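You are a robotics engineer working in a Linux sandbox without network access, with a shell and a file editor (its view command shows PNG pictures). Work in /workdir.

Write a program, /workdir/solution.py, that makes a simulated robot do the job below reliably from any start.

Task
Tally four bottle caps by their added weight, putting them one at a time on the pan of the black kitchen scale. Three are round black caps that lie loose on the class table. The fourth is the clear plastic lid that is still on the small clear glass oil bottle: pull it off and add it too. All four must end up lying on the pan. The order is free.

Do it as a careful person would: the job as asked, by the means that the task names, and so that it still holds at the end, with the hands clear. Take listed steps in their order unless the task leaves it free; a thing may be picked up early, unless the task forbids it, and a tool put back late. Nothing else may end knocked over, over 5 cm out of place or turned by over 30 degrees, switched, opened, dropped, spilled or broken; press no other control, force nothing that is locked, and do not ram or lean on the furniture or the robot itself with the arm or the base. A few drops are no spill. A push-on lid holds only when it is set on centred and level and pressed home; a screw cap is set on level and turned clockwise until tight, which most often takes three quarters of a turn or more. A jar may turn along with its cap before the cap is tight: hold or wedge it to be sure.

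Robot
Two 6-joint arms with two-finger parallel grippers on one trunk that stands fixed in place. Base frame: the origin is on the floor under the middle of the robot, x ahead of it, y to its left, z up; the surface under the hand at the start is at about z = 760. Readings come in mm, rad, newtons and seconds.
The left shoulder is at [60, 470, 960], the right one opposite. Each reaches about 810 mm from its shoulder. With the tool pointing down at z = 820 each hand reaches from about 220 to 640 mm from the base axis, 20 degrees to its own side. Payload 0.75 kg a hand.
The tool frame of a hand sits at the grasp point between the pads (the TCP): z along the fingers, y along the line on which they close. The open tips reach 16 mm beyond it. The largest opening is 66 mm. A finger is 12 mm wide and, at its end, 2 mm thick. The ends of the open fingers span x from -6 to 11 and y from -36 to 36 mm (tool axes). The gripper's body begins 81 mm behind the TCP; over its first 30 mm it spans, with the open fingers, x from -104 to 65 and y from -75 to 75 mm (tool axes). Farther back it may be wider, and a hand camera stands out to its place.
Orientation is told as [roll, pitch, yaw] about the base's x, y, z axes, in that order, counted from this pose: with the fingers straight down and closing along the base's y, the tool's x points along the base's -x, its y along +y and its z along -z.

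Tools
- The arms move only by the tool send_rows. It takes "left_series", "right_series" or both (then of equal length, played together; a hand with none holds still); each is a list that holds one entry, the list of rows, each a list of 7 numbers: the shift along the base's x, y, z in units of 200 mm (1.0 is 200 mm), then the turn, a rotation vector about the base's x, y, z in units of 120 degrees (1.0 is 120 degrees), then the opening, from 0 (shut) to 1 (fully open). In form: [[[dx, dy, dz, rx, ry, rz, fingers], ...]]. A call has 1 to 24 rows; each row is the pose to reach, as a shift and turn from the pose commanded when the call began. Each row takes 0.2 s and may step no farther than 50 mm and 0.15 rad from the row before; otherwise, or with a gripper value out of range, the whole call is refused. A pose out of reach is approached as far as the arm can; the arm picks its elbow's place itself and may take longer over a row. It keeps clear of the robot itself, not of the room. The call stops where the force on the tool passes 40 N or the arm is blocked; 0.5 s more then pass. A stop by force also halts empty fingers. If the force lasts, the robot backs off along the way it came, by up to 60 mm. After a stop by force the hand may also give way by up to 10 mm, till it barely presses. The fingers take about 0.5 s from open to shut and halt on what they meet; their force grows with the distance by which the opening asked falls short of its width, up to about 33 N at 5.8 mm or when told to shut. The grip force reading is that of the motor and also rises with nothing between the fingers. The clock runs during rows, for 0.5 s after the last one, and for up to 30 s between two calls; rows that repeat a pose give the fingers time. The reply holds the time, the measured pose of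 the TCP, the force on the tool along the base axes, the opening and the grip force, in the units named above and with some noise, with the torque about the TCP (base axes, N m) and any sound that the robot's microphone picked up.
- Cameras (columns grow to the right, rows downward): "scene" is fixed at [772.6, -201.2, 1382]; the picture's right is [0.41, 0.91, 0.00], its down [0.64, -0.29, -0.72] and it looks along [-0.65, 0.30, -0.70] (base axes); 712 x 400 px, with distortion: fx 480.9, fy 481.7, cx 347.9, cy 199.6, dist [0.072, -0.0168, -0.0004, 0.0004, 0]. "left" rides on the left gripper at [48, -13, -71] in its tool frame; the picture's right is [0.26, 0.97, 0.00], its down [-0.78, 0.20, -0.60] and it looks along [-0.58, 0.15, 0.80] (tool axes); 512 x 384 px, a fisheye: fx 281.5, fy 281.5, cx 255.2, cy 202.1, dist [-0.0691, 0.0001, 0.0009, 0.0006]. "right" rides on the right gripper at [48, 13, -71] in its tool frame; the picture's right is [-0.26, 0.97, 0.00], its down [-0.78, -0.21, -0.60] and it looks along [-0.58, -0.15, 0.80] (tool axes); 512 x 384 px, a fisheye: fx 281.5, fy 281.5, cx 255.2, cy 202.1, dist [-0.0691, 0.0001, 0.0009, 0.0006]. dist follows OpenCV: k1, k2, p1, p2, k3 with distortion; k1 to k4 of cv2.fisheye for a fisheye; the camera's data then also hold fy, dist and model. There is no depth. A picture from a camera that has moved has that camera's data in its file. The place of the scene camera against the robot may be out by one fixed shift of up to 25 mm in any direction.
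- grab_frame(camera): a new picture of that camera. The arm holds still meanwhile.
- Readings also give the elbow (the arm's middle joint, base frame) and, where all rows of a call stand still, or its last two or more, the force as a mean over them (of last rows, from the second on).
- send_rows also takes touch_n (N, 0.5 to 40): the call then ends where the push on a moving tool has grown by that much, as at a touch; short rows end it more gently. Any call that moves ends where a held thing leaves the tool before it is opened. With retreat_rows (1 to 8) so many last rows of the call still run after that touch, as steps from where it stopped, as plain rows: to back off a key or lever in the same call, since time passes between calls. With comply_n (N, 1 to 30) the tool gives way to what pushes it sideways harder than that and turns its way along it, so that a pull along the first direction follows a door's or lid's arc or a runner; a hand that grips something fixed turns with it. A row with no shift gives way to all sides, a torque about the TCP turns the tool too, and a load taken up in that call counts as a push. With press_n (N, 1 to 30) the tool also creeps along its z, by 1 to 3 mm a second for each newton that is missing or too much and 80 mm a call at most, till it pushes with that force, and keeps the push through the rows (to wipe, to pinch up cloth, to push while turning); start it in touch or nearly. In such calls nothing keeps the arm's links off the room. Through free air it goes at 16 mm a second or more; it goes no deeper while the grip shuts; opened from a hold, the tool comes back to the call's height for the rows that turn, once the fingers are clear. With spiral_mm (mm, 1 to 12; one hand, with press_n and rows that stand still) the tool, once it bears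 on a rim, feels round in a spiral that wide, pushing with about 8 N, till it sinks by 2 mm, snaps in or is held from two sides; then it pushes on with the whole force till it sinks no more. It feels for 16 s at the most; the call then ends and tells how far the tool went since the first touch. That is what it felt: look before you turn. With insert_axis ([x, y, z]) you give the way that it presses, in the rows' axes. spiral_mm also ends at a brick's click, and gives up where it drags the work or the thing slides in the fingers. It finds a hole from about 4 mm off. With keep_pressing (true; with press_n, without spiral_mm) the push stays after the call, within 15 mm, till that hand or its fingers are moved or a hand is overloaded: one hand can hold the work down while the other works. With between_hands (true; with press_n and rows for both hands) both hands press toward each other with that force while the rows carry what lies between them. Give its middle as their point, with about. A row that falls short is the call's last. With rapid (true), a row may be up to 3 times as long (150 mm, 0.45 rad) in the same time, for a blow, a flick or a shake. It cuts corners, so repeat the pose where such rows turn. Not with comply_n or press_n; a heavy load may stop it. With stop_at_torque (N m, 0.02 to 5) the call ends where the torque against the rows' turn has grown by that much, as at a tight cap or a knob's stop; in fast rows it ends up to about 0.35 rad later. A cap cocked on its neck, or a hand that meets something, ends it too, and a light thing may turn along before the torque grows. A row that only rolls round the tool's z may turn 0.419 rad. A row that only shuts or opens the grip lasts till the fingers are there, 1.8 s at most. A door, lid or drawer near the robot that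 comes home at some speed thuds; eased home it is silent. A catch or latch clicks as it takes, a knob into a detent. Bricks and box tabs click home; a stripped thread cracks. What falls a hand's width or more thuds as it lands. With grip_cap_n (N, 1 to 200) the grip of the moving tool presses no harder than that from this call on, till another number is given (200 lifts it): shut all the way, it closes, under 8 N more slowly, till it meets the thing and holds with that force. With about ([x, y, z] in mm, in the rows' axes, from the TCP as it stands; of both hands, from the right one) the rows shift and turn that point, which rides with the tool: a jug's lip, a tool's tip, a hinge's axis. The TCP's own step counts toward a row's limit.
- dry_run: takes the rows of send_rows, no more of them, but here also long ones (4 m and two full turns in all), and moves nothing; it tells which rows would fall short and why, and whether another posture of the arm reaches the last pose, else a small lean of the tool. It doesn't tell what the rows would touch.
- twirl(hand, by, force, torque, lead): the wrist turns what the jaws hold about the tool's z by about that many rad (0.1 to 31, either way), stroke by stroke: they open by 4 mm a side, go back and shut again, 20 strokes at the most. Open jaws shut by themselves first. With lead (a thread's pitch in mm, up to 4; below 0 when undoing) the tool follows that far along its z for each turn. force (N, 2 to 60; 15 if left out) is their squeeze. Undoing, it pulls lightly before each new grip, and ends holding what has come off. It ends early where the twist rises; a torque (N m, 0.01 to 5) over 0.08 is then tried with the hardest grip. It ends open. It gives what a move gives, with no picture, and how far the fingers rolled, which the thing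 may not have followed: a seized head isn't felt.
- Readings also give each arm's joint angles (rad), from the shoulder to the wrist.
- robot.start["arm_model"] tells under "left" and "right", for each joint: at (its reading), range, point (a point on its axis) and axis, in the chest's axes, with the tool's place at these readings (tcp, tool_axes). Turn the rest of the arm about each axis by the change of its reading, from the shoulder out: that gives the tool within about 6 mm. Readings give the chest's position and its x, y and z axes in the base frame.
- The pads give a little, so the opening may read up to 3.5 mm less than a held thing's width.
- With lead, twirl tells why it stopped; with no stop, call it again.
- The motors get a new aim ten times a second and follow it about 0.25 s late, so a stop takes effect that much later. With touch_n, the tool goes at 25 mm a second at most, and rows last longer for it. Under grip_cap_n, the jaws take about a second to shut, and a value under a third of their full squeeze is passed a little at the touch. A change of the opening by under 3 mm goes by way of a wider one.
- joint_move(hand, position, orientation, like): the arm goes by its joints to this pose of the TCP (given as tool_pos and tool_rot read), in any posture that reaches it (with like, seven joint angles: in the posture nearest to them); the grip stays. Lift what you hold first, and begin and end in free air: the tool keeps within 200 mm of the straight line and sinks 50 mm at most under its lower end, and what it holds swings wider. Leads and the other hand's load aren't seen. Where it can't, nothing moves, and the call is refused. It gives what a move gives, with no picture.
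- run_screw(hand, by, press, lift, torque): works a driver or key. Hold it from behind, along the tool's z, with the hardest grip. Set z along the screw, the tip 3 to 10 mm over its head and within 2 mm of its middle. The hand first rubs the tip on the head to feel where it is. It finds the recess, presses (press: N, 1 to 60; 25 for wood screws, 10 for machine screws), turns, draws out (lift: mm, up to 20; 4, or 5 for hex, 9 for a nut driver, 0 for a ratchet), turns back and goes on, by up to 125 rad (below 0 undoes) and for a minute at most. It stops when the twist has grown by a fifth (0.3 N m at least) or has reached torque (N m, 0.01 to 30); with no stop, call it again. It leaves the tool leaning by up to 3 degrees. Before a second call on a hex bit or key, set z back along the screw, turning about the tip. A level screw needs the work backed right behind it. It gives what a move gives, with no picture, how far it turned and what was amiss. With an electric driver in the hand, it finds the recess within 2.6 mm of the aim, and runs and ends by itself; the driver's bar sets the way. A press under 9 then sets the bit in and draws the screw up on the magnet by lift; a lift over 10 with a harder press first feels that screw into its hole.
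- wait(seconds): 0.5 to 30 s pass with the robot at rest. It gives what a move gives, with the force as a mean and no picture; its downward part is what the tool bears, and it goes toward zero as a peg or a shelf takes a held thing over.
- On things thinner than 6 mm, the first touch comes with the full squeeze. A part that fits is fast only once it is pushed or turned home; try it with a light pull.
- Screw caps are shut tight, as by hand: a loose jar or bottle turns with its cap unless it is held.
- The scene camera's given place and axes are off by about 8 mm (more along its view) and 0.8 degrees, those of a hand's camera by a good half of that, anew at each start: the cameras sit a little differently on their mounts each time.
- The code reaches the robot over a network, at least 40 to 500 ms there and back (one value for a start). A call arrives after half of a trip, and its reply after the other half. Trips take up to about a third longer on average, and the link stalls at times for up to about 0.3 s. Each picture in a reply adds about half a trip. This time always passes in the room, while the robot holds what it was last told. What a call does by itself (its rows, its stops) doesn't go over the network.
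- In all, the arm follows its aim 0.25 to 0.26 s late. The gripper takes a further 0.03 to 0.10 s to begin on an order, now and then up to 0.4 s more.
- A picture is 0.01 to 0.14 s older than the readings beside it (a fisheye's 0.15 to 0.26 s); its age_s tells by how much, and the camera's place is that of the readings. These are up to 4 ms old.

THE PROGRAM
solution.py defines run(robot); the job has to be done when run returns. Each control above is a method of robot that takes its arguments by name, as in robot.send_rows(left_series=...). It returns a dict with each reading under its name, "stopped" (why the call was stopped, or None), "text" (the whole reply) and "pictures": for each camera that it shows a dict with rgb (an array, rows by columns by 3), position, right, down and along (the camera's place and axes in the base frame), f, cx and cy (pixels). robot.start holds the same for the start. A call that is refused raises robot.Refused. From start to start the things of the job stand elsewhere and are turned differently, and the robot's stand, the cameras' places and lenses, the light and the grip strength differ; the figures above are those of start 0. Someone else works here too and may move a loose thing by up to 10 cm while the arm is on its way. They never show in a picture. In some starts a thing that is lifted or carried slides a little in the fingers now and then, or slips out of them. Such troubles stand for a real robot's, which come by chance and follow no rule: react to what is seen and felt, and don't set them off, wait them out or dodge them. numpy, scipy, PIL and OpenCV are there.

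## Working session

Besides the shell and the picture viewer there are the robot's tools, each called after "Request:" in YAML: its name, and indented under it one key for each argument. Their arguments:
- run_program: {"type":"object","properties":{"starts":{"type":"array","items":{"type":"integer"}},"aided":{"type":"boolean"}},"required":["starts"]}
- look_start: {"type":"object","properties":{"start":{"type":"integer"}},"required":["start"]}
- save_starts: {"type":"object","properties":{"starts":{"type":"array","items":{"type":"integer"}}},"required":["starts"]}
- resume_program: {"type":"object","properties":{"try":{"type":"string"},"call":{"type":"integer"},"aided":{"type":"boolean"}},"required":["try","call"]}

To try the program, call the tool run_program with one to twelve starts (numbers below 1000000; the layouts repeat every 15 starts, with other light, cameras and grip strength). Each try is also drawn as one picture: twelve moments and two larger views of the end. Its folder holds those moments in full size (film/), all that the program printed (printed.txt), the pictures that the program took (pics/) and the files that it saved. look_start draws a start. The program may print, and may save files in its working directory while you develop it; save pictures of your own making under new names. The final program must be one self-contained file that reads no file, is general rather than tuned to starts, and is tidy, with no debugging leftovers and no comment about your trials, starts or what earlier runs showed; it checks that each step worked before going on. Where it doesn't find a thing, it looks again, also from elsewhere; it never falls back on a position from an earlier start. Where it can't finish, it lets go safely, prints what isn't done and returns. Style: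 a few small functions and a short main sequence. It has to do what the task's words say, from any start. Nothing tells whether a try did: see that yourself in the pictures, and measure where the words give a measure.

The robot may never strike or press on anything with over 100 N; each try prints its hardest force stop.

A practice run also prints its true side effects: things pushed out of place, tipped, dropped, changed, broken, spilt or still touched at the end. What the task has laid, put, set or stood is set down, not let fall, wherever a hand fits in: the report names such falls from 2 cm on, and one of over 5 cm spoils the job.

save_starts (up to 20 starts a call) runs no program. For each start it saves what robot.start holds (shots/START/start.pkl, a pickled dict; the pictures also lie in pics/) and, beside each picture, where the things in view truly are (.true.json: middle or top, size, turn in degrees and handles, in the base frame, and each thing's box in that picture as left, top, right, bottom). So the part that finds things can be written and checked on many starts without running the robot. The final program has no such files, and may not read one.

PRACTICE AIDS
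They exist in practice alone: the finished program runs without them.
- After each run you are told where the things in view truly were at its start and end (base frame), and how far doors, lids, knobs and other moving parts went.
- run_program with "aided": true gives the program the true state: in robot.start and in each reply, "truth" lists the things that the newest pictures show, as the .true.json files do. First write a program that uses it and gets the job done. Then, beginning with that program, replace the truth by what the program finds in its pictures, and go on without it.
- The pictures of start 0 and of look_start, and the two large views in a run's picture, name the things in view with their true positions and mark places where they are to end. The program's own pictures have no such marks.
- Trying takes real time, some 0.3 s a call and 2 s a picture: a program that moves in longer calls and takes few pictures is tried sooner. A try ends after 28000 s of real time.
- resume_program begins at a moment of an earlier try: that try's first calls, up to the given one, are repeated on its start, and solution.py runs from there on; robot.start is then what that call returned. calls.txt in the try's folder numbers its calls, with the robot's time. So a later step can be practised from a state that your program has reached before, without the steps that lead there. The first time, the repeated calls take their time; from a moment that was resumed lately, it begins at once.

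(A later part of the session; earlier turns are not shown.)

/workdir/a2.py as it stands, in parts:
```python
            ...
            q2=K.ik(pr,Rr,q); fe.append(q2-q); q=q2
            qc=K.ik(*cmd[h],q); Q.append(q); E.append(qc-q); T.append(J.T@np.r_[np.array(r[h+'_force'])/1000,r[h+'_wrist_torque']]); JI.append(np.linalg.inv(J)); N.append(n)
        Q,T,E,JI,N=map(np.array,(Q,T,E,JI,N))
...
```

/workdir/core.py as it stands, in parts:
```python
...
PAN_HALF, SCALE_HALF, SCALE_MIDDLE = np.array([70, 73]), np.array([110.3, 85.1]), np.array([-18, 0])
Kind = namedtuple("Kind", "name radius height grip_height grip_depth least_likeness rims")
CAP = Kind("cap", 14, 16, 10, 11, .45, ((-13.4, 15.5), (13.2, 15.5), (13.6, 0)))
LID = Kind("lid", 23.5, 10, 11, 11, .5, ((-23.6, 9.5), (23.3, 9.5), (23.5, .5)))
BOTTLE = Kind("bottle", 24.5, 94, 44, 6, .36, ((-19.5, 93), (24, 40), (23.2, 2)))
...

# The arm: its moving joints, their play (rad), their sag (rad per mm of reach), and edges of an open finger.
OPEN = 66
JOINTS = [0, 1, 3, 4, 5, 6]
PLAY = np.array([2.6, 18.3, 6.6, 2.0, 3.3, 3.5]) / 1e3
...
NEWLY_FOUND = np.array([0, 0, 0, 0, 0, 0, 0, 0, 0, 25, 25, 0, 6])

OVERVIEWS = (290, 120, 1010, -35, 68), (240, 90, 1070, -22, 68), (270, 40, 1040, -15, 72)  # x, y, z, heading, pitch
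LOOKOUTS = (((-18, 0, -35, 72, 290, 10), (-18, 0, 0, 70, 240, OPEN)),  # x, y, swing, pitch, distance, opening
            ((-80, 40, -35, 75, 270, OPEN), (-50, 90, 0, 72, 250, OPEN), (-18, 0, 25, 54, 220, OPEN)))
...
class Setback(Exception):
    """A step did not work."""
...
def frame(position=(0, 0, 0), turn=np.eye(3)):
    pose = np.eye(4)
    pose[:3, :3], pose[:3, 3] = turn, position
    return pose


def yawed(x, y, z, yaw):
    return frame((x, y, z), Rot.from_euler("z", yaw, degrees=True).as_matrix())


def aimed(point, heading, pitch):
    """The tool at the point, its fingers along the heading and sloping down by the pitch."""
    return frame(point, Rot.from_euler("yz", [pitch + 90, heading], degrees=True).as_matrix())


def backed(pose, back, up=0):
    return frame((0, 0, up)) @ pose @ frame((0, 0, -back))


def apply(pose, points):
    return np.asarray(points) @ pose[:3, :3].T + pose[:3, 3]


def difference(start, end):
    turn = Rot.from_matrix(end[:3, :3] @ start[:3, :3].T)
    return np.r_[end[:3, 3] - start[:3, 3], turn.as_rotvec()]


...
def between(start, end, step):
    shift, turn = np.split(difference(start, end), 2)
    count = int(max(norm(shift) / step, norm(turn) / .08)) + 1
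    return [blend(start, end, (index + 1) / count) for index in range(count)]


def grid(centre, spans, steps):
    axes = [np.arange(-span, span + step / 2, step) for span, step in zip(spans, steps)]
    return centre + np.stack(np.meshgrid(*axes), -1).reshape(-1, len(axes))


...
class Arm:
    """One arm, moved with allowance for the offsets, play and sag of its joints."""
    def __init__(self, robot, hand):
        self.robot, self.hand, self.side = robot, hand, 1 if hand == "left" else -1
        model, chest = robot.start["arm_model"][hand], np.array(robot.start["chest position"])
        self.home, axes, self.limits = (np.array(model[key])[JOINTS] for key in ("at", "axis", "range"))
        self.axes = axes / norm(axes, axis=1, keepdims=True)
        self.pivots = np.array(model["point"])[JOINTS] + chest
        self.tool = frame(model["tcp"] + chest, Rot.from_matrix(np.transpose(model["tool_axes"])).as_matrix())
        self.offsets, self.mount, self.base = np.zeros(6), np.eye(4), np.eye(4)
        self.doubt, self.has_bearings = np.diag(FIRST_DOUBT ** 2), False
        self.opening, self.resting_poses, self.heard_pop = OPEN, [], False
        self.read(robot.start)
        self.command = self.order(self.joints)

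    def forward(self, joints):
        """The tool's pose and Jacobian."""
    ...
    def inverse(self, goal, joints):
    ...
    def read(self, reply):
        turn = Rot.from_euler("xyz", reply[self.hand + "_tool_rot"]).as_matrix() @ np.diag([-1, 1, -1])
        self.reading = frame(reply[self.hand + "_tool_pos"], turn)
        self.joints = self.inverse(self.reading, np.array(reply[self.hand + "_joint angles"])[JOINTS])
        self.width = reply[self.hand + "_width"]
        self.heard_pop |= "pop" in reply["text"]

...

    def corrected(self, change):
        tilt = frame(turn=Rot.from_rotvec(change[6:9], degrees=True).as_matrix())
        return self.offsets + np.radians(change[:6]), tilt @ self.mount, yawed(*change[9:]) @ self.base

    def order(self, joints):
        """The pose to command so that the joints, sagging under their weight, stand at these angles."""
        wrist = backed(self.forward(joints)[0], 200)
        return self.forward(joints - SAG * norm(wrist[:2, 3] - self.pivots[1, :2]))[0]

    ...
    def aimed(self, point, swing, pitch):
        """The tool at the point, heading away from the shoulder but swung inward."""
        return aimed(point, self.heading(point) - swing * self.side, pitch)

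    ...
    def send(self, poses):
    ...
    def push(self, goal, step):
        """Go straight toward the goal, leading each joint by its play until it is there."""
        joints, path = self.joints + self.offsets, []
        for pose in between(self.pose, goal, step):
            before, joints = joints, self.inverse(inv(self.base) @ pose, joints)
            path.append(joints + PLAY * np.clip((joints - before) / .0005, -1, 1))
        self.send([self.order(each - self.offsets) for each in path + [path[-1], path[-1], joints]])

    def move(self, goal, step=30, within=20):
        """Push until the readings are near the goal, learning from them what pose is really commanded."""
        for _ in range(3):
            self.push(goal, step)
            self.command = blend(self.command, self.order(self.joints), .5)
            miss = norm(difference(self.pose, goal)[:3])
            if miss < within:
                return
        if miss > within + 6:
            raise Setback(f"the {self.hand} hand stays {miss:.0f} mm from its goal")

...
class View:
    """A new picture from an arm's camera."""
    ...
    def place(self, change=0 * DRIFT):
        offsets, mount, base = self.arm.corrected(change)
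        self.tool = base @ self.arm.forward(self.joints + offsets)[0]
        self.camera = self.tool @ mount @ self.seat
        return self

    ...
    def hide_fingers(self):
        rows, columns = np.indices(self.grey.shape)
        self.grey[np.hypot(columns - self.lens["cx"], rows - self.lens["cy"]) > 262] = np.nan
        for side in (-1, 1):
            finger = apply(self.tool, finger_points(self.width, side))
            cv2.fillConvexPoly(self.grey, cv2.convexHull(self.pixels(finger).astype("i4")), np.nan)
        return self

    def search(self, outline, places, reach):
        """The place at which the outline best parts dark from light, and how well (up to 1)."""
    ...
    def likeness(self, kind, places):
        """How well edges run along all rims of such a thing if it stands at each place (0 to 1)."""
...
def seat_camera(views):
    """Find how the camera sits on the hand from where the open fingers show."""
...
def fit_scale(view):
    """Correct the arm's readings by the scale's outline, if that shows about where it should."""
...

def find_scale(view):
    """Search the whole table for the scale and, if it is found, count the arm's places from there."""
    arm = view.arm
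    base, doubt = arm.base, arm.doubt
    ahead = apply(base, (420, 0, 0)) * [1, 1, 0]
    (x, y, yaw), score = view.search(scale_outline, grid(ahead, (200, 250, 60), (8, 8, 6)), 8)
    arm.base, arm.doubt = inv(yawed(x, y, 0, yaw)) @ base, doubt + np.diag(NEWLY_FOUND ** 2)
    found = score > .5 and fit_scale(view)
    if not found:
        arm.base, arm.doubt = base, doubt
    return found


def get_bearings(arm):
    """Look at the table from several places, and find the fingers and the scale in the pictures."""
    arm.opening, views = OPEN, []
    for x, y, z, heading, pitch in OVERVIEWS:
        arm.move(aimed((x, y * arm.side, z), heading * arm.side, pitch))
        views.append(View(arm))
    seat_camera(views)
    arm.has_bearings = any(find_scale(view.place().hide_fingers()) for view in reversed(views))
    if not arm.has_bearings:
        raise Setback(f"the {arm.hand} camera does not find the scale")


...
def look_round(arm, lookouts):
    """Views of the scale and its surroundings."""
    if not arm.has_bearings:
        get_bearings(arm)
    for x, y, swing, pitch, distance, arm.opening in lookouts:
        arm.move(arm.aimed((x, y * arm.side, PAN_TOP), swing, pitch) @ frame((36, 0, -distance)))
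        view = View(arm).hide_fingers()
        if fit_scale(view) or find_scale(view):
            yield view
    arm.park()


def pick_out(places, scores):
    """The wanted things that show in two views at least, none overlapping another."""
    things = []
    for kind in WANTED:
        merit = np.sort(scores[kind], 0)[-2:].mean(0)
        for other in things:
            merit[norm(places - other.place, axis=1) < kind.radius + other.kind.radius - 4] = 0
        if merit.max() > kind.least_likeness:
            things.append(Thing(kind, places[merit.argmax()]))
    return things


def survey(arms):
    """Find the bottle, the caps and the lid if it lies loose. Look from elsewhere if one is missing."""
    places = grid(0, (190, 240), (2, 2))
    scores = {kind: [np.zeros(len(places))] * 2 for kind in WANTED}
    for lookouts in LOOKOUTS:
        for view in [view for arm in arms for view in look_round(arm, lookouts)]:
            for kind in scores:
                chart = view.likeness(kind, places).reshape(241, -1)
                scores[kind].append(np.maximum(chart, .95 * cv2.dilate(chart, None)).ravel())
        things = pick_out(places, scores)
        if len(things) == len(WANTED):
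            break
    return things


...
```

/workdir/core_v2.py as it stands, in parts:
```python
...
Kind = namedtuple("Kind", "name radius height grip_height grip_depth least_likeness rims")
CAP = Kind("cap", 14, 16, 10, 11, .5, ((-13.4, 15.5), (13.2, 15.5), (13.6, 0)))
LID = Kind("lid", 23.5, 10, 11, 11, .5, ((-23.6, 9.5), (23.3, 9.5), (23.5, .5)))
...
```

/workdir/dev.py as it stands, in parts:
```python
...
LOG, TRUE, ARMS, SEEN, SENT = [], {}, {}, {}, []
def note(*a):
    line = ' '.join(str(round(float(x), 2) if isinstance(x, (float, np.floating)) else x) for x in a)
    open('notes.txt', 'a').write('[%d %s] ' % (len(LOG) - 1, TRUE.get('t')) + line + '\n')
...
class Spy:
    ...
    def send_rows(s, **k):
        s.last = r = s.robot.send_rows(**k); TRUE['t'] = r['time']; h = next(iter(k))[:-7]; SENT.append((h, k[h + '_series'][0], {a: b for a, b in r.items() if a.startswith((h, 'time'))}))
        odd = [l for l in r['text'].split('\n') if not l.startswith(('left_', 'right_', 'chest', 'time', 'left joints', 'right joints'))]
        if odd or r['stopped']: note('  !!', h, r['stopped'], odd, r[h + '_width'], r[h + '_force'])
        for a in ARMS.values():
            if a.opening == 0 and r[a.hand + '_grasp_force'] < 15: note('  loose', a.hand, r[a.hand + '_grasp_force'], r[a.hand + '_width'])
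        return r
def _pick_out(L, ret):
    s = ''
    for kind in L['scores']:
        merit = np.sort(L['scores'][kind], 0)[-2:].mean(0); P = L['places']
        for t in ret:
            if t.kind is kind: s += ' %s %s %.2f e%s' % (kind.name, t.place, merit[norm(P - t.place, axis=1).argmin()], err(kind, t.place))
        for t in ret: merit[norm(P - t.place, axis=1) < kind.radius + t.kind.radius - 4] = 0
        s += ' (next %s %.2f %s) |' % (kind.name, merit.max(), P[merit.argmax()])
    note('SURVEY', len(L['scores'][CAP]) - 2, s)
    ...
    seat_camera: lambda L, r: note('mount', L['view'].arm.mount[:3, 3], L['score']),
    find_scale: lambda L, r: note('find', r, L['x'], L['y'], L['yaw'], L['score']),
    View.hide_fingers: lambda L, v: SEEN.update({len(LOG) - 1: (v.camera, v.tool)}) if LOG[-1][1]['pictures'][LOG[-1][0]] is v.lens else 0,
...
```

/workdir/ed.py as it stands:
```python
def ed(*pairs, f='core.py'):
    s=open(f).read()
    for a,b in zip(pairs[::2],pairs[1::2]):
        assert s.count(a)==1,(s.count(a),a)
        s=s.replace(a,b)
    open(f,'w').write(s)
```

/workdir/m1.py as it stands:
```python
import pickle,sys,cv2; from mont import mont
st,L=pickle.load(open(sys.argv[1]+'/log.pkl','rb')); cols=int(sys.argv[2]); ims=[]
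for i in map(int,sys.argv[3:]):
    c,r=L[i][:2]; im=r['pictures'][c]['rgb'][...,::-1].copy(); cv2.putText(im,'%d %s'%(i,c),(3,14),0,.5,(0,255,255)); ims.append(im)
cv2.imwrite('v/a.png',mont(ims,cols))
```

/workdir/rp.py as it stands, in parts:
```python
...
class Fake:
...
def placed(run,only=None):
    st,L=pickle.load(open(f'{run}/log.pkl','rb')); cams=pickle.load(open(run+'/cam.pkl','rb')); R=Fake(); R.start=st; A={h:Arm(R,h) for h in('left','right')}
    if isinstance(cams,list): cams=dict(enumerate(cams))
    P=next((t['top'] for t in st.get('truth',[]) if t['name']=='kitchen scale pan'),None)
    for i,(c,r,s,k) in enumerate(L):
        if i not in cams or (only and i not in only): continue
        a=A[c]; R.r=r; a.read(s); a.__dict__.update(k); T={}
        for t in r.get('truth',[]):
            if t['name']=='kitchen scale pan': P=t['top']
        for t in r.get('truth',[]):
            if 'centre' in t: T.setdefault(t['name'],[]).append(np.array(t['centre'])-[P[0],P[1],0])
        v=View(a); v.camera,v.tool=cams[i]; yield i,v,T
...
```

View /workdir/v/a.png

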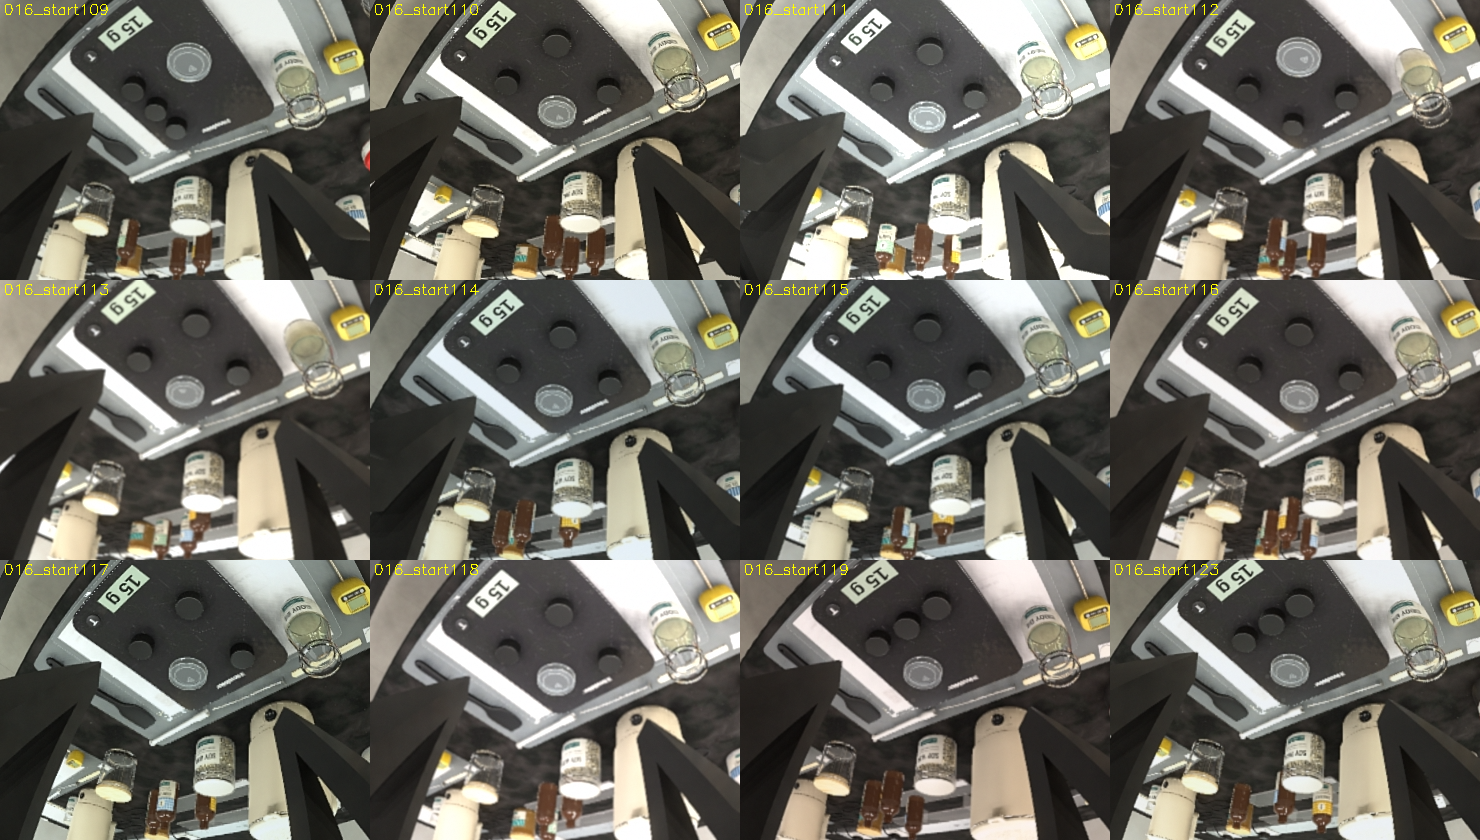

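```bash
cd /workdir && for s in 113 114; do grep -E "SURVEY" runs/016_start$s/notes.txt | sed 's/  */ /g' | cut -c1-150; grep -E "fit .* False|find|mount" runs/016_start$s/notes.txt | sed 's/  */ /g'| cut -c1-120; done; grep -h SURVEY runs/016_*/notes.txt | grep " 10 " | grep -oE "\(next [^)]*\)" | sed 's/  */ /g' | sort | tr '\n' ' '; echo; python - <<'E'
import pickle,glob,numpy as np
S=pickle.load(open('runs/016_start114/sent.pkl','rb'))
for h,rows,r in S:
    if 305<r['time']<323 and h=='right': print(r['time'],len(rows),r[h+'_tool_pos'],r[h+'_force'],r[h+'_width'],r[h+'_joint angles'][3],(np.array(rows)[:3,:3]*200).round().tolist())
for d in sorted(glob.glob('runs/016*')):
    S=pickle.load(open(d+'/sent.pkl','rb')); h,rows,r=max(S,key=lambda s:np.linalg.norm(s[2][s[0]+'_force'])); print(d[-3:],h,r['time'],np.linalg.norm(r[h+'_force']).round(),r[h+'_joint angles'][3],min(s[2][s[0]+'_joint angles'][3] for s in S),end=' | ')
E
```

```text
[9 39.1] SURVEY 4 bottle [ 44. 128.] 0.51 e (next bottle 0.28 [-110. 10.]) | (next lid 0.39 [ 60. 198.]) | cap [-48. 120.] 0.82 e cap [ -48. -120.] 0.
[15 71.2] SURVEY 9 bottle [ 44. 128.] 0.51 e (next bottle 0.38 [ 186. -130.]) | (next lid 0.39 [ 60. 198.]) | cap [-48. 120.] 0.82 e cap [ 42. -120.] 
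[25 163.0] SURVEY 4 bottle [ 46. 130.] 0.47 e (next bottle 0.31 [164. 198.]) | lid [ 32. -34.] 0.71 e (next lid 0.40 [ 52. -240.]) | cap [-48. 120.] 0
[32 216.7] SURVEY 4 bottle [ 46. 130.] 0.46 e (next bottle 0.29 [ 186. -126.]) | lid [ 32. -34.] 0.72 e (next lid 0.38 [ 50. -240.]) | cap [-40. 42.] 
[39 271.0] SURVEY 4 bottle [ 46. 130.] 0.43 e (next bottle 0.28 [ 184. -124.]) | lid [ 32. -34.] 0.73 e (next lid 0.37 [ 58. 196.]) | cap [-40. 42.] 0
[46 328.2] SURVEY 4 bottle [ 46. 128.] 0.46 e (next bottle 0.29 [ 186. -132.]) | lid [ 32. -34.] 0.71 e (next lid 0.39 [ 58. 198.]) | cap [40. 40.] 0.
[2 12.1] mount [-6.6 -0.6 -3.4] 0.79
[2 12.1] find True 452.0 -26.0 0.0 0.91
[7 29.4] mount [-1.2 1.8 -1.1] 0.83
[7 29.4] find True 468.0 -34.0 0.0 0.7
[11 48.9] fit left False 41 [-0. -0. -0. 0.2 0. -0.3 0. -0.1 0. 0.5 0.1 -0. 0.2]
[11 48.9] fit left False 42 [-0. 0. 0. 0. -0.2 0. -0. -0. -0. -2.9 3.8 -0. 0.3]
[11 48.9] find False -1.09 3.79 0.0 0.69
[9 42.2] SURVEY 4 bottle [ 42. 124.] 0.65 e (next bottle 0.38 [156. 196.]) | (next lid 0.36 [ 60. 196.]) | cap [-48. 120.] 0.82 e cap [ -48. -120.] 0.
[15 76.3] SURVEY 9 bottle [ 44. 124.] 0.70 e (next bottle 0.38 [156. 196.]) | (next lid 0.46 [-64. -62.]) | cap [-48. 120.] 0.85 e cap [ 42. -120.] 0.
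[25 170.1] SURVEY 4 bottle [ 42. 128.] 0.58 e (next bottle 0.34 [158. 198.]) | lid [ 30. -32.] 0.73 e (next lid 0.36 [ 60. 198.]) | cap [-48. 120.] 0.
[32 226.7] SURVEY 4 bottle [ 42. 128.] 0.59 e (next bottle 0.32 [156. 196.]) | lid [ 30. -32.] 0.70 e (next lid 0.35 [ 58. 198.]) | cap [-42. 40.] 0.7
[39 286.1] SURVEY 4 bottle [ 42. 128.] 0.57 e (next bottle 0.31 [158. 198.]) | lid [ 30. -32.] 0.72 e (next lid 0.37 [ 62. 202.]) | cap [-42. 40.] 0.7
[46 345.7] SURVEY 4 bottle [ 40. 128.] 0.58 e (next bottle 0.30 [ 42. 188.]) | lid [ 30. -32.] 0.73 e (next lid 0.37 [ 62. 202.]) | cap [-42. 40.] 0.7
[2 13.1] mount [ 4.7 -3.3 -3.5] 0.61
[2 13.1] find True 396.0 46.0 6.0 0.95
[7 31.5] mount [-2.9 -3.4 4.1] 0.74
[7 31.5] find True 404.0 30.0 0.0 0.82
[13 63.4] fit right False 40 [ 0. 0. 0. -0.1 0.1 0.2 0.1 -0.1 0. -0.4 0.4 0. 0.2]
[13 63.4] fit right False 20 [-0. -0. -0. 0. 0. -0. 0. 0. -0. -3. -3.6 -0. 0.1]
[13 63.4] find False 46.11 -2.19 0.0 0.52
(next bottle 0.38 [ 182. -120.]) (next bottle 0.38 [ 186. -130.]) (next bottle 0.38 [158. 196.]) (next bottle 0.39 [ 184. -126.]) (next bottle 0.39 [ 186. -130.]) (next bottle 0.39 [ 188. -118.]) (next bottle 0.39 [162. 198.]) (next bottle 0.40 [ 186. -126.]) (next bottle 0.41 [ 184. -122.]) (next bottle 0.42 [ 186. -124.]) (next cap 0.39 [-112. -170.]) (next cap 0.39 [-114. -168.]) (next cap 0.40 [-116. -168.]) (next cap 0.41 [-114. -168.]) (next cap 0.41 [-114. -168.]) (next cap 0.42 [-114. -166.]) (next cap 0.42 [-114. -168.]) (next cap 0.42 [-114. -168.]) (next cap 0.44 [-114. -168.]) (next cap 0.45 [-114. -166.]) (next lid 0.35 [ 62. 196.]) (next lid 0.35 [ 62. 200.]) (next lid 0.36 [ 60. 200.]) (next lid 0.37 [ 50. -240.]) (next lid 0.37 [ 58. 198.]) (next lid 0.38 [ 58. 196.]) (next lid 0.39 [ 60. 196.]) (next lid 0.39 [ 60.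 198.]) (next lid 0.39 [ 60. 200.]) (next lid 0.39 [ 62. 198.]) 
305.9 8 [437.0, -91.2, 820.9] [-1.2, 1.1, -1.1] 26.6 1.564 [[4.0, 3.0, 21.0], [4.0, 3.0, 29.0], [3.0, 3.0, 37.0]]
309.3 12 [438.0, 71.4, 826.3] [-10.7, -15.6, -1.0] 26.6 0.592 [[-2.0, 18.0, -8.0], [-2.0, 36.0, -8.0], [-2.0, 54.0, -7.0]]
311.7 8 [438.1, 71.9, 808.4] [-20.2, -27.3, 0.1] 26.6 0.611 [[-1.0, -2.0, -17.0], [-1.0, -2.0, -21.0], [-2.0, -2.0, -26.0]]
313.5 2 [437.9, 71.4, 808.1] [2.3, 2.7, 0.2] 45.5 0.609 [[0.0, 0.0, 0.0], [0.0, 0.0, 0.0]]
314.9 11 [435.1, 67.1, 817.3] [-19.9, -28.9, 0.3] 45.5 0.66 [[-1.0, -2.0, 22.0], [-4.0, -5.0, 31.0], [-6.0, -9.0, 40.0]]
319.5 11 [418.0, 42.2, 878.9] [-11.0, -15.6, -5.2] 45.5 0.869 [[-1.0, -2.0, 19.0], [-4.0, -7.0, 27.0], [-7.0, -10.0, 36.0]]
321.8 7 [412.1, 33.8, 971.0] [15.3, 22.9, 7.0] 45.5 0.738 [[-2.0, -3.0, 32.0], [-4.0, -7.0, 57.0], [-6.0, -10.0, 82.0]]
109 left 188.6 19.0 1.279 0.593 | 110 right 280.6 20.0 1.152 1.009 | 111 left 237.4 16.0 1.216 1.049 | 112 left 188.2 22.0 0.944 0.878 | 113 right 302.5 19.0 0.799 0.646 | 114 right 314.9 35.0 0.66 0.592 | 115 right 289.7 19.0 1.08 1.052 | 116 right 282.1 20.0 1.115 1.031 | 117 left 136.9 14.0 1.246 1.035 | 118 right 316.5 15.0 1.042 1.033 | 119 right 35.6 22.0 1.012 0.665 | 123 right 96.7 20.0 0.684 0.684 | 
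```

```bash
cd /workdir && cat > d4.py <<'E'
from rp import *
rows=[]
for d in sorted(glob.glob('runs/01[2-6]*')):
    S=pickle.load(open(d+'/sent.pkl','rb'))
    if not rows: st,_=pickle.load(open(d+'/log.pkl','rb')); R=Fake(); R.start=st; A={h:Arm(R,h) for h in('left','right')}
    for h in A:
        T=[]
        for hh,_,r in S:
            if hh!=h: continue
            q=np.array(r[h+'_joint angles'])[JOINTS]; J=A[h].forward(q)[1]
            T.append(J.T@np.r_[np.array(r[h+'_force'])/1000,r[h+'_wrist_torque']])
        rows.append((d[-3:],h[0],np.percentile(abs(np.array(T)),90,axis=0)))
M=np.array([r[2] for r in rows]); print(len(M)); print(np.percentile(M,[0,25,50,75,90,100],axis=0))
print([r for r in rows if r[0]=='114'])
a=A['right']
def F(pose,tau):
    q=a.inverse(pose,a.home); J=a.forward(q)[1]; out=[]
    for way in (pose[:3,2],[0,0,1]):
        dq=np.linalg.solve(J,np.r_[way,0,0,0]); out.append(norm((np.linalg.solve(J.T,(tau*np.sign(dq)).T)[:3]*1000),axis=0))
    return q,out,norm(backed(pose,200)[:3,3]-a.pivots[1])
for name,pose in [('114 put',a.aimed(np.array((439,71,792.)),0,70)@frame((-2,0,-11)))]+[('hold %d %d'%(s,p),a.aimed(np.array((490,155,806.)),s,p)@frame((-2,0,-6))) for s,p in((10,30),(0,30),(20,25),(0,25),(0,20))]:
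    q,o,d=F(pose,M); print(name,'elbow %.2f dist %.0f'%(q[2],d),'along',np.percentile(o[0],[50,90,100]),'up',np.percentile(o[1],[50,90,100]), '114:',[round(x[[r[:2] for r in rows].index(('114','r'))]) for x in o])
E
python d4.py
```

```text
68
[[0.56 1.19 2.08 0.16 0.89 0.06]
 [0.69 1.6  2.97 0.24 1.33 0.06]
 [0.75 1.77 3.37 0.29 1.61 0.07]
 [0.84 2.12 3.78 0.35 1.95 0.08]
 [0.98 2.3  4.04 0.39 2.13 0.08]
 [1.36 3.24 5.46 0.5  2.84 0.1 ]]
[('114', 'l', array([0.85, 1.49, 2.08, 0.31, 0.91, 0.06])), ('114', 'r', array([0.88, 3.24, 5.46, 0.27, 2.84, 0.07]))]
114 put elbow 0.63 dist 591 along [ 78.96  95.58 129.12] up [50.63 61.41 81.11] 114: [129, 81]
hold 10 30 elbow 0.69 dist 587 along [ 73.07  85.69 114.13] up [43.21 54.22 76.18] 114: [114, 76]
hold 0 30 elbow 0.74 dist 584 along [ 64.15  77.61 104.83] up [43.14 52.08 70.17] 114: [105, 70]
hold 20 25 elbow 0.63 dist 591 along [ 76.57  89.97 120.02] up [54.95 68.44 95.53] 114: [120, 96]
hold 0 25 elbow 0.82 dist 577 along [376.47 467.37 573.36] up [294.16 378.72 476.96] 114: [387, 251]
hold 0 20 elbow 0.82 dist 572 along [142.62 171.01 204.17] up [ 56.79  82.96 105.67] 114: [166, 37]
```

```bash
cd /workdir && cat > d5.py <<'E'
import pickle,glob,numpy as np
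for d in sorted(glob.glob('runs/01[2-6]*')):
    S=pickle.load(open(d+'/sent.pkl','rb')); h='right'
    X=np.array([(r[h+'_joint angles'][3],np.linalg.norm(r[h+'_force'])) for hh,_,r in S if hh==h])
    if X[:,0].min()>.8: continue
    o=d[5:]
    for a,b in (0,.66),(.66,.76),(.76,.9),(.9,1.1),(1.1,1.4),(1.4,3):
        m=(X[:,0]>a)&(X[:,0]<=b); o+='  %.2f: %s'%(b,'%2d n%-2d'%(X[m,1].max(),m.sum()) if m.any() else '  -   ')
    print(o)
E
python d5.py
```

```text
012_start4  0.66:   -     0.76: 17 n4   0.90:   -     1.10: 20 n11  1.40: 12 n14  3.00: 12 n34
012_start9  0.66:   -     0.76: 22 n5   0.90: 16 n5   1.10:  8 n2   1.40: 17 n10  3.00: 16 n43
013_start104  0.66:   -     0.76: 22 n4   0.90:   -     1.10: 22 n10  1.40: 18 n13  3.00: 14 n33
013_start108  0.66:   -     0.76: 21 n4   0.90:   -     1.10: 17 n6   1.40: 12 n16  3.00: 11 n36
014_start209  0.66:   -     0.76: 13 n4   0.90:   -     1.10: 23 n13  1.40: 12 n12  3.00: 16 n44
015_start214  0.66: 23 n4   0.76: 19 n7   0.90: 20 n5   1.10: 17 n7   1.40: 16 n19  3.00: 14 n57
016_start109  0.66: 10 n4   0.76:   -     0.90:   -     1.10: 15 n10  1.40: 13 n16  3.00: 13 n34
016_start113  0.66: 18 n1   0.76: 15 n2   0.90: 19 n5   1.10: 10 n4   1.40: 15 n8   3.00: 11 n43
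016_start114  0.66: 35 n4   0.76: 28 n1   0.90: 21 n5   1.10:  6 n1   1.40: 19 n8   3.00: 14 n43
016_start119  0.66:   -     0.76: 12 n4   0.90:   -     1.10: 21 n6   1.40: 16 n16  3.00: 16 n35
016_start123  0.66:   -     0.76: 19 n4   0.90:   -     1.10: 18 n8   1.40: 11 n17  3.00: 13 n39
```

```bash
cd /workdir && cat > d6.py <<'E'
from rp import *; import re; from multiprocessing import Pool
cv2.setNumThreads(1)
places = grid((-20,0), (170, 240), (2, 2))
def job(d):
    t=open(d+'/notes.txt').read().split('\n'); groups=[]; cur=[]
    for l in t:
        m=re.match(r'\[(\d+) \S+\]\s+fit \w+ True',l)
        if m and int(m[1]) not in (2,7): cur.append(int(m[1]))
        if 'SURVEY' in l: last=l
        if ('plan' in l or ' end' in l) and cur: groups.append((cur,last)); cur=[]
    out=d[5:]
    for ids,l in groups[0],groups[-2]:
        things=[(k,np.array(p.split(),float)) for k,p in re.findall(r'(\w+) \[([^\]]*)\] 0\.\d+ e',l)]
        V=[v.hide_fingers() for i,v,T in placed(d,ids)]; out+='\n   '
        for kind in BOTTLE,LID,CAP:
            S=np.sort([np.maximum(c:=v.likeness(kind,places).reshape(241,-1),.95*cv2.dilate(c,None)).ravel() for v in V],0)
            free=np.all([norm(places-p,axis=1)>kind.radius+(14 if k=='cap' else 24)-4 for k,p in things if kind is CAP or k!='cap'],0)
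            for m in S[-2:].mean(0),np.sqrt(S[-1]*S[-2]):
                tr=[m[norm(places-p,axis=1)<5].max() for k,p in things if k==kind.name]
                out+=' %s %.2f/%.2f'%(kind.name[0],min(tr,default=0),m[free].max())
            out+=' %s |'%places[free][m[free].argmax()].astype(int).tolist()
    return out
if __name__=='__main__':
    with Pool(2) as p: print(*p.map(job,sorted(glob.glob('runs/016*'))+['runs/013_start104','runs/012_start7']),sep='\n')
E
OMP_NUM_THREADS=1 OPENBLAS_NUM_THREADS=1 python d6.py
```

```text
016_start109
    b 0.65/0.31 b 0.64/0.31 [134, -92] | l 0.00/0.37 l 0.00/0.37 [58, 198] | c 0.71/0.39 c 0.71/0.39 [-114, -172] |
    b 0.60/0.29 b 0.59/0.29 [40, 188] | l 0.74/0.39 l 0.74/0.39 [-40, -38] | c 0.65/0.36 c 0.65/0.36 [-114, -166] |
016_start110
    b 0.65/0.28 b 0.65/0.28 [138, -92] | l 0.00/0.38 l 0.00/0.38 [58, 196] | c 0.73/0.42 c 0.73/0.42 [-114, -168] |
    b 0.62/0.28 b 0.62/0.27 [-102, -180] | l 0.75/0.41 l 0.75/0.41 [-44, -44] | c 0.60/0.37 c 0.60/0.36 [-114, -166] |
016_start111
    b 0.62/0.29 b 0.62/0.29 [136, -92] | l 0.00/0.36 l 0.00/0.36 [62, 198] | c 0.72/0.42 c 0.72/0.42 [-114, -166] |
    b 0.61/0.29 b 0.61/0.29 [42, 182] | l 0.75/0.42 l 0.75/0.42 [-42, 42] | c 0.63/0.39 c 0.63/0.39 [-114, -166] |
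016_start112
    b 0.53/0.31 b 0.53/0.31 [136, -92] | l 0.00/0.42 l 0.00/0.42 [-44, 114] | c 0.70/0.42 c 0.70/0.42 [-116, -168] |
    b 0.51/0.28 b 0.51/0.28 [42, 184] | l 0.76/0.43 l 0.76/0.43 [-40, -36] | c 0.62/0.37 c 0.62/0.37 [-114, -166] |
016_start113
    b 0.51/0.31 b 0.51/0.31 [148, 150] | l 0.00/0.39 l 0.00/0.39 [60, 198] | c 0.69/0.44 c 0.69/0.44 [-116, -168] |
    b 0.43/0.27 b 0.43/0.27 [40, 186] | l 0.73/0.45 l 0.73/0.45 [-44, -36] | c 0.60/0.39 c 0.60/0.39 [-114, -166] |
016_start114
    b 0.70/0.31 b 0.70/0.31 [44, 184] | l 0.00/0.46 l 0.00/0.42 [-64, -64] | c 0.71/0.39 c 0.71/0.38 [-112, -166] |
    b 0.57/0.28 b 0.57/0.28 [42, 184] | l 0.72/0.37 l 0.72/0.37 [62, 202] | c 0.61/0.40 c 0.61/0.39 [-114, -168] |
016_start115
    b 0.68/0.28 b 0.68/0.28 [30, 182] | l 0.00/0.39 l 0.00/0.38 [-46, 112] | c 0.73/0.40 c 0.73/0.40 [-114, -170] |
    b 0.63/0.27 b 0.63/0.27 [42, 184] | l 0.71/0.41 l 0.71/0.41 [-42, 42] | c 0.60/0.34 c 0.60/0.33 [-114, -166] |
016_start116
    b 0.69/0.30 b 0.69/0.30 [138, -92] | l 0.00/0.39 l 0.00/0.38 [62, 198] | c 0.73/0.41 c 0.72/0.41 [-116, -168] |
    b 0.66/0.27 b 0.66/0.27 [-104, -182] | l 0.77/0.41 l 0.77/0.40 [-42, -36] | c 0.63/0.36 c 0.63/0.35 [-114, -166] |
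016_start117
    b 0.68/0.30 b 0.68/0.30 [138, -92] | l 0.00/0.39 l 0.00/0.39 [60, 198] | c 0.72/0.45 c 0.72/0.45 [-116, -168] |
    b 0.61/0.31 b 0.61/0.29 [-42, -38] | l 0.70/0.41 l 0.70/0.41 [-44, -36] | c 0.62/0.41 c 0.62/0.40 [-114, -168] |
016_start118
    b 0.66/0.30 b 0.66/0.30 [44, 184] | l 0.00/0.39 l 0.00/0.39 [60, 196] | c 0.73/0.39 c 0.72/0.39 [-114, -168] |
    b 0.60/0.28 b 0.60/0.27 [28, 182] | l 0.73/0.42 l 0.73/0.41 [-42, -44] | c 0.60/0.37 c 0.60/0.36 [-112, -168] |
016_start119
    b 0.66/0.29 b 0.66/0.29 [-40, -116] | l 0.00/0.38 l 0.00/0.38 [-42, 116] | c 0.70/0.44 c 0.70/0.44 [-116, -168] |
    b 0.59/0.31 b 0.58/0.31 [42, 186] | l 0.72/0.41 l 0.72/0.41 [-42, 44] | c 0.59/0.40 c 0.59/0.39 [-114, -166] |
016_start123
    b 0.67/0.29 b 0.67/0.29 [134, -94] | l 0.00/0.35 l 0.00/0.35 [62, 196] | c 0.72/0.41 c 0.72/0.41 [-112, -166] |
    b 0.57/0.31 b 0.57/0.31 [46, 184] | l 0.72/0.43 l 0.72/0.42 [-42, -44] | c 0.60/0.37 c 0.60/0.37 [-112, -168] |
013_start104
    b 0.53/0.27 b 0.53/0.27 [44, 186] | l 0.00/0.35 l 0.00/0.35 [46, 184] | c 0.66/0.37 c 0.65/0.37 [-114, -168] |
    b 0.60/0.28 b 0.59/0.28 [44, 188] | l 0.80/0.38 l 0.80/0.38 [-44, -36] | c 0.62/0.37 c 0.62/0.36 [-114, -168] |
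012_start7
    b 0.54/0.31 b 0.54/0.31 [-104, -178] | l 0.00/0.38 l 0.00/0.38 [48, 186] | c 0.69/0.35 c 0.69/0.35 [38, 164] |
    b 0.48/0.27 b 0.48/0.27 [44, 182] | l 0.78/0.42 l 0.78/0.42 [-36, -40] | c 0.59/0.39 c 0.59/0.39 [-116, -166] |
```

```bash
cd /workdir && cat > d7.py <<'E'
from rp import *; from multiprocessing import Pool
cv2.setNumThreads(1)
def job(d):
    st,L=pickle.load(open(d+'/log.pkl','rb')); R=Fake(); R.start=st; out=[]
    for h,ids in ('left',(0,1,2)),('right',(5,6,7)):
        a=Arm(R,h); V=[]
        for i in ids: c,r,s,k=L[i]; assert c==h; R.r=r; a.read(s); V.append(View(a))
        seat_camera(V); keep=dict(a.__dict__); res=[]
        for v in V[::-1]:
            a.__dict__.update(keep); v.place().hide_fingers()
            (x,y,yaw),score=v.search(scale_outline,grid(np.array((420,0,0)),(200,250,60),(8,8,6)),8)
            a.base,a.doubt=inv(yawed(x,y,0,yaw)),a.doubt+np.diag(NEWLY_FOUND**2)
            ok=fit_scale(v); res.append((round(float(score),2),bool(ok),inv(a.base)[:2,3].round().astype(int).tolist()))
        out.append((d[-3:],h[0],res))
    return out
if __name__=='__main__':
    with Pool(2) as p: O=sum(p.map(job,sorted(glob.glob('runs/01[2-6]*'))),[])
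    print(len(O),np.percentile([[r[0] for r in o[2]] for o in O],[0,10,50],axis=0))
    for o in O:
        if any(r[0]<.56 or not r[1] for r in o[2]): print(o)
E
OMP_NUM_THREADS=1 OPENBLAS_NUM_THREADS=1 python d7.py
```

```text
68 [[0.51 0.48 0.44]
 [0.64 0.56 0.49]
 [0.84 0.79 0.77]]
('rt4', 'r', [(0.51, False, [468, 30]), (0.56, True, [449, 29]), (0.47, False, [508, 30])])
('rt9', 'r', [(0.75, True, [398, 26]), (0.5, True, [410, 21]), (0.81, True, [401, 28])])
('104', 'r', [(0.56, True, [460, 19]), (0.52, True, [462, 14]), (0.44, True, [454, 23])])
('107', 'r', [(0.72, True, [405, -26]), (0.55, True, [376, -22]), (0.72, True, [405, -26])])
('108', 'r', [(0.69, True, [446, 39]), (0.61, True, [444, 37]), (0.5, True, [442, 36])])
('200', 'r', [(0.89, True, [399, -25]), (0.55, True, [404, -26]), (0.84, True, [402, -21])])
('209', 'r', [(0.55, True, [461, 21]), (0.48, True, [464, 16]), (0.46, True, [435, 26])])
('214', 'r', [(0.52, False, [460, 30]), (0.52, True, [454, 24]), (0.44, False, [508, 30])])
('218', 'r', [(0.65, True, [448, -21]), (0.69, True, [453, -24]), (0.54, True, [456, -20])])
('109', 'r', [(0.56, True, [448, 24]), (0.57, True, [449, 28]), (0.47, False, [508, 30])])
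('113', 'r', [(0.7, True, [449, -23]), (0.69, True, [456, -26]), (0.54, True, [459, -22])])
('114', 'r', [(0.82, True, [400, 27]), (0.52, True, [401, 26]), (0.84, True, [402, 28])])
('119', 'r', [(0.52, True, [464, 20]), (0.6, True, [460, 21]), (0.48, False, [396, 6])])
('123', 'r', [(0.62, True, [447, 40]), (0.56, True, [441, 42]), (0.48, False, [436, 22])])
```

```bash
cd /workdir && python m1.py runs/015_start214 3 5 6 7
```

```text
(no output)
```

View /workdir/v/a.png

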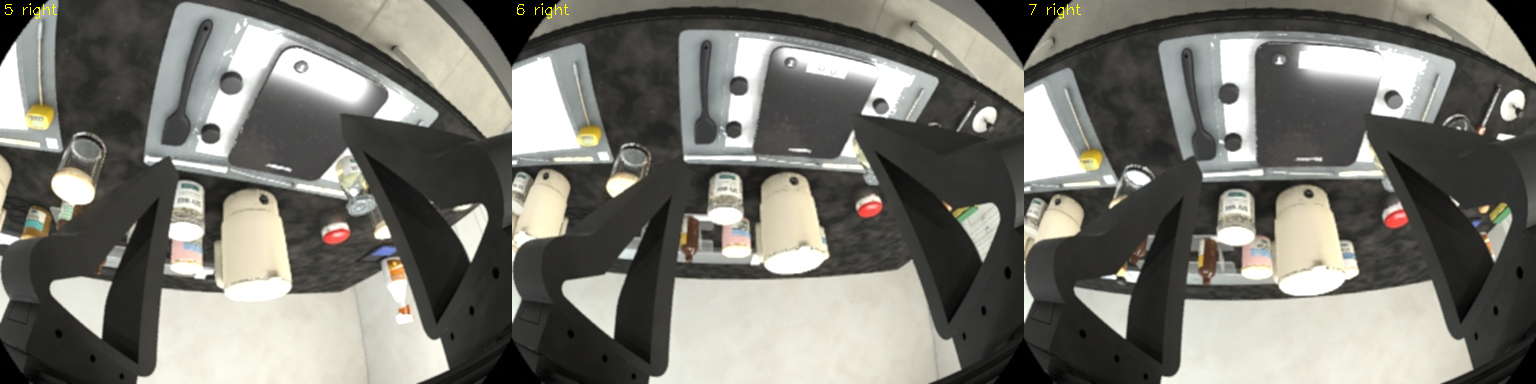

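```bash
cd /workdir && cp core.py core_v3.py && python - <<'E'
from ed import ed
ed('CAP = Kind("cap", 14, 16, 10, 11, .45,','CAP = Kind("cap", 14, 16, 10, 11, .5,',
'''OVERVIEWS = (290, 120, 1010, -35, 68), (240, 90, 1070, -22, 68), (270, 40, 1040, -15, 72)  # x, y, z, heading, pitch
''','''OVERVIEWS = ((290, 120, 1010, -35, 68), (240, 90, 1070, -22, 68),  # x, y, z, heading, pitch
             (270, 40, 1040, -15, 72), (325, 60, 1030, -20, 74))
''',
'''def find_scale(view):
    """Search the whole table for the scale and, if it is found, count the arm's places from there."""
    arm = view.arm
    base, doubt = arm.base, arm.doubt
    ahead = apply(base, (420, 0, 0)) * [1, 1, 0]
    (x, y, yaw), score = view.search(scale_outline, grid(ahead, (200, 250, 60), (8, 8, 6)), 8)
    arm.base, arm.doubt = inv(yawed(x, y, 0, yaw)) @ base, doubt + np.diag(NEWLY_FOUND ** 2)
    found = score > .5 and fit_scale(view)
    if not found:
        arm.base, arm.doubt = base, doubt
    return found
''','''def find_scale(arm, views):
    """Search the whole table for the scale and, if a view shows it, count the arm's places from there."""
    base, doubt = arm.base, arm.doubt
    places = grid(apply(base, (420, 0, 0)) * [1, 1, 0], (200, 250, 60), (8, 8, 6))
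    finds = [(view, *view.search(scale_outline, places, 8)) for view in views]
    for view, (x, y, yaw), score in sorted(finds, key=lambda find: -find[2]):
        arm.base, arm.doubt = inv(yawed(x, y, 0, yaw)) @ base, doubt + np.diag(NEWLY_FOUND ** 2)
        if score > .5 and fit_scale(view):
            return True
    arm.base, arm.doubt = base, doubt
    return False
''',
'any(find_scale(view.place().hide_fingers()) for view in reversed(views))','find_scale(arm, [view.place().hide_fingers() for view in views])',
'fit_scale(view) or find_scale(view):','fit_scale(view) or find_scale(arm, [view]):',
'merit = np.sort(scores[kind], 0)[-2:].mean(0)','merit = np.sqrt(np.sort(scores[kind], 0)[-2:].prod(0))',
'places = grid(0, (190, 240), (2, 2))','places = grid(SCALE_MIDDLE, (168, 240), (2, 2))',
'''                self.command = self.order(self.joints)
                raise Setback(f"the {self.hand} hand was stopped: {reply['stopped']}")
''','''                self.command = backed(self.order(self.joints), 0, -DROOP)
                raise Setback(reply["stopped"])
''',
'''        joints, path = self.joints + self.offsets, []
        for pose in between(self.pose, goal, step):
            before, joints = joints, self.inverse(inv(self.base) @ pose, joints)
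            path.append(joints + PLAY * np.clip((joints - before) / .0005, -1, 1))
        self.send([self.order(each - self.offsets) for each in path + [path[-1], path[-1], joints]])
''','''        joints, path, distance = self.joints + self.offsets, [], self.distance(goal)
        for pose in between(self.pose, goal, step):
            before, joints = joints, self.inverse(inv(self.base) @ pose, joints)
            path.append(joints + PLAY * np.clip((joints - before) / .0005, -1, 1))
        try:
            self.send([self.order(each - self.offsets) for each in path + [path[-1], path[-1], joints]])
        except Setback:
            # Near full stretch the joints' friction reads as a large force: go on as long as the arm gets ahead.
            if self.joints[2] > STRETCHED_ELBOW or self.distance(goal) > distance - 2:
                raise
            self.push(goal, step)
''',
'''            miss = norm(difference(self.pose, goal)[:3])
''','''            miss = self.distance(goal)
''',
'''    def corrected(self, change):
''','''    def distance(self, goal):
        return norm(goal[:3, 3] - self.pose[:3, 3])

    def corrected(self, change):
''',
'''# The arm: its moving joints, their play (rad), their sag (rad per mm of reach), and edges of an open finger.
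OPEN = 66
''','''# The arm: its moving joints, their play (rad), their sag (rad per mm of reach), and edges of an open finger.
OPEN, DROOP, STRETCHED_ELBOW = 66, 10, .9
''')
ed("merit = np.sort(L['scores'][kind], 0)[-2:].mean(0)","merit = np.sqrt(np.sort(L['scores'][kind], 0)[-2:].prod(0))",
"note('find', r, L['x'], L['y'], L['yaw'], L['score'])","note('find', r, [round(float(f[2]), 2) for f in L['finds']], L['x'], L['y'], L['yaw'], L['score'])",
"'left joints', 'right joints'","'left joints', 'right joints', 'stops so far'",f='dev.py')
E
cat > stops.py <<'E'


_send = Spy.send_rows
def _stopping(s, **k):
    h = next(iter(k))[:-7]; a = ARMS[h]
    if a.joints[2] < .9 and len(k[h + '_series'][0]) > 2:
        k['touch_n'] = 24
    r = _send(s, **k)
    if 'touch_n' in k: note('TOUCH', h, len(k[h + '_series'][0]), r[h + '_tool_pos'], r[h + '_force'], r[h + '_joint angles'][3], r['stopped'])
    return r
Spy.send_rows = _stopping
E
cat core.py dev.py stops.py > solution.py && python -c "import solution"
```

```text
(no output)
```

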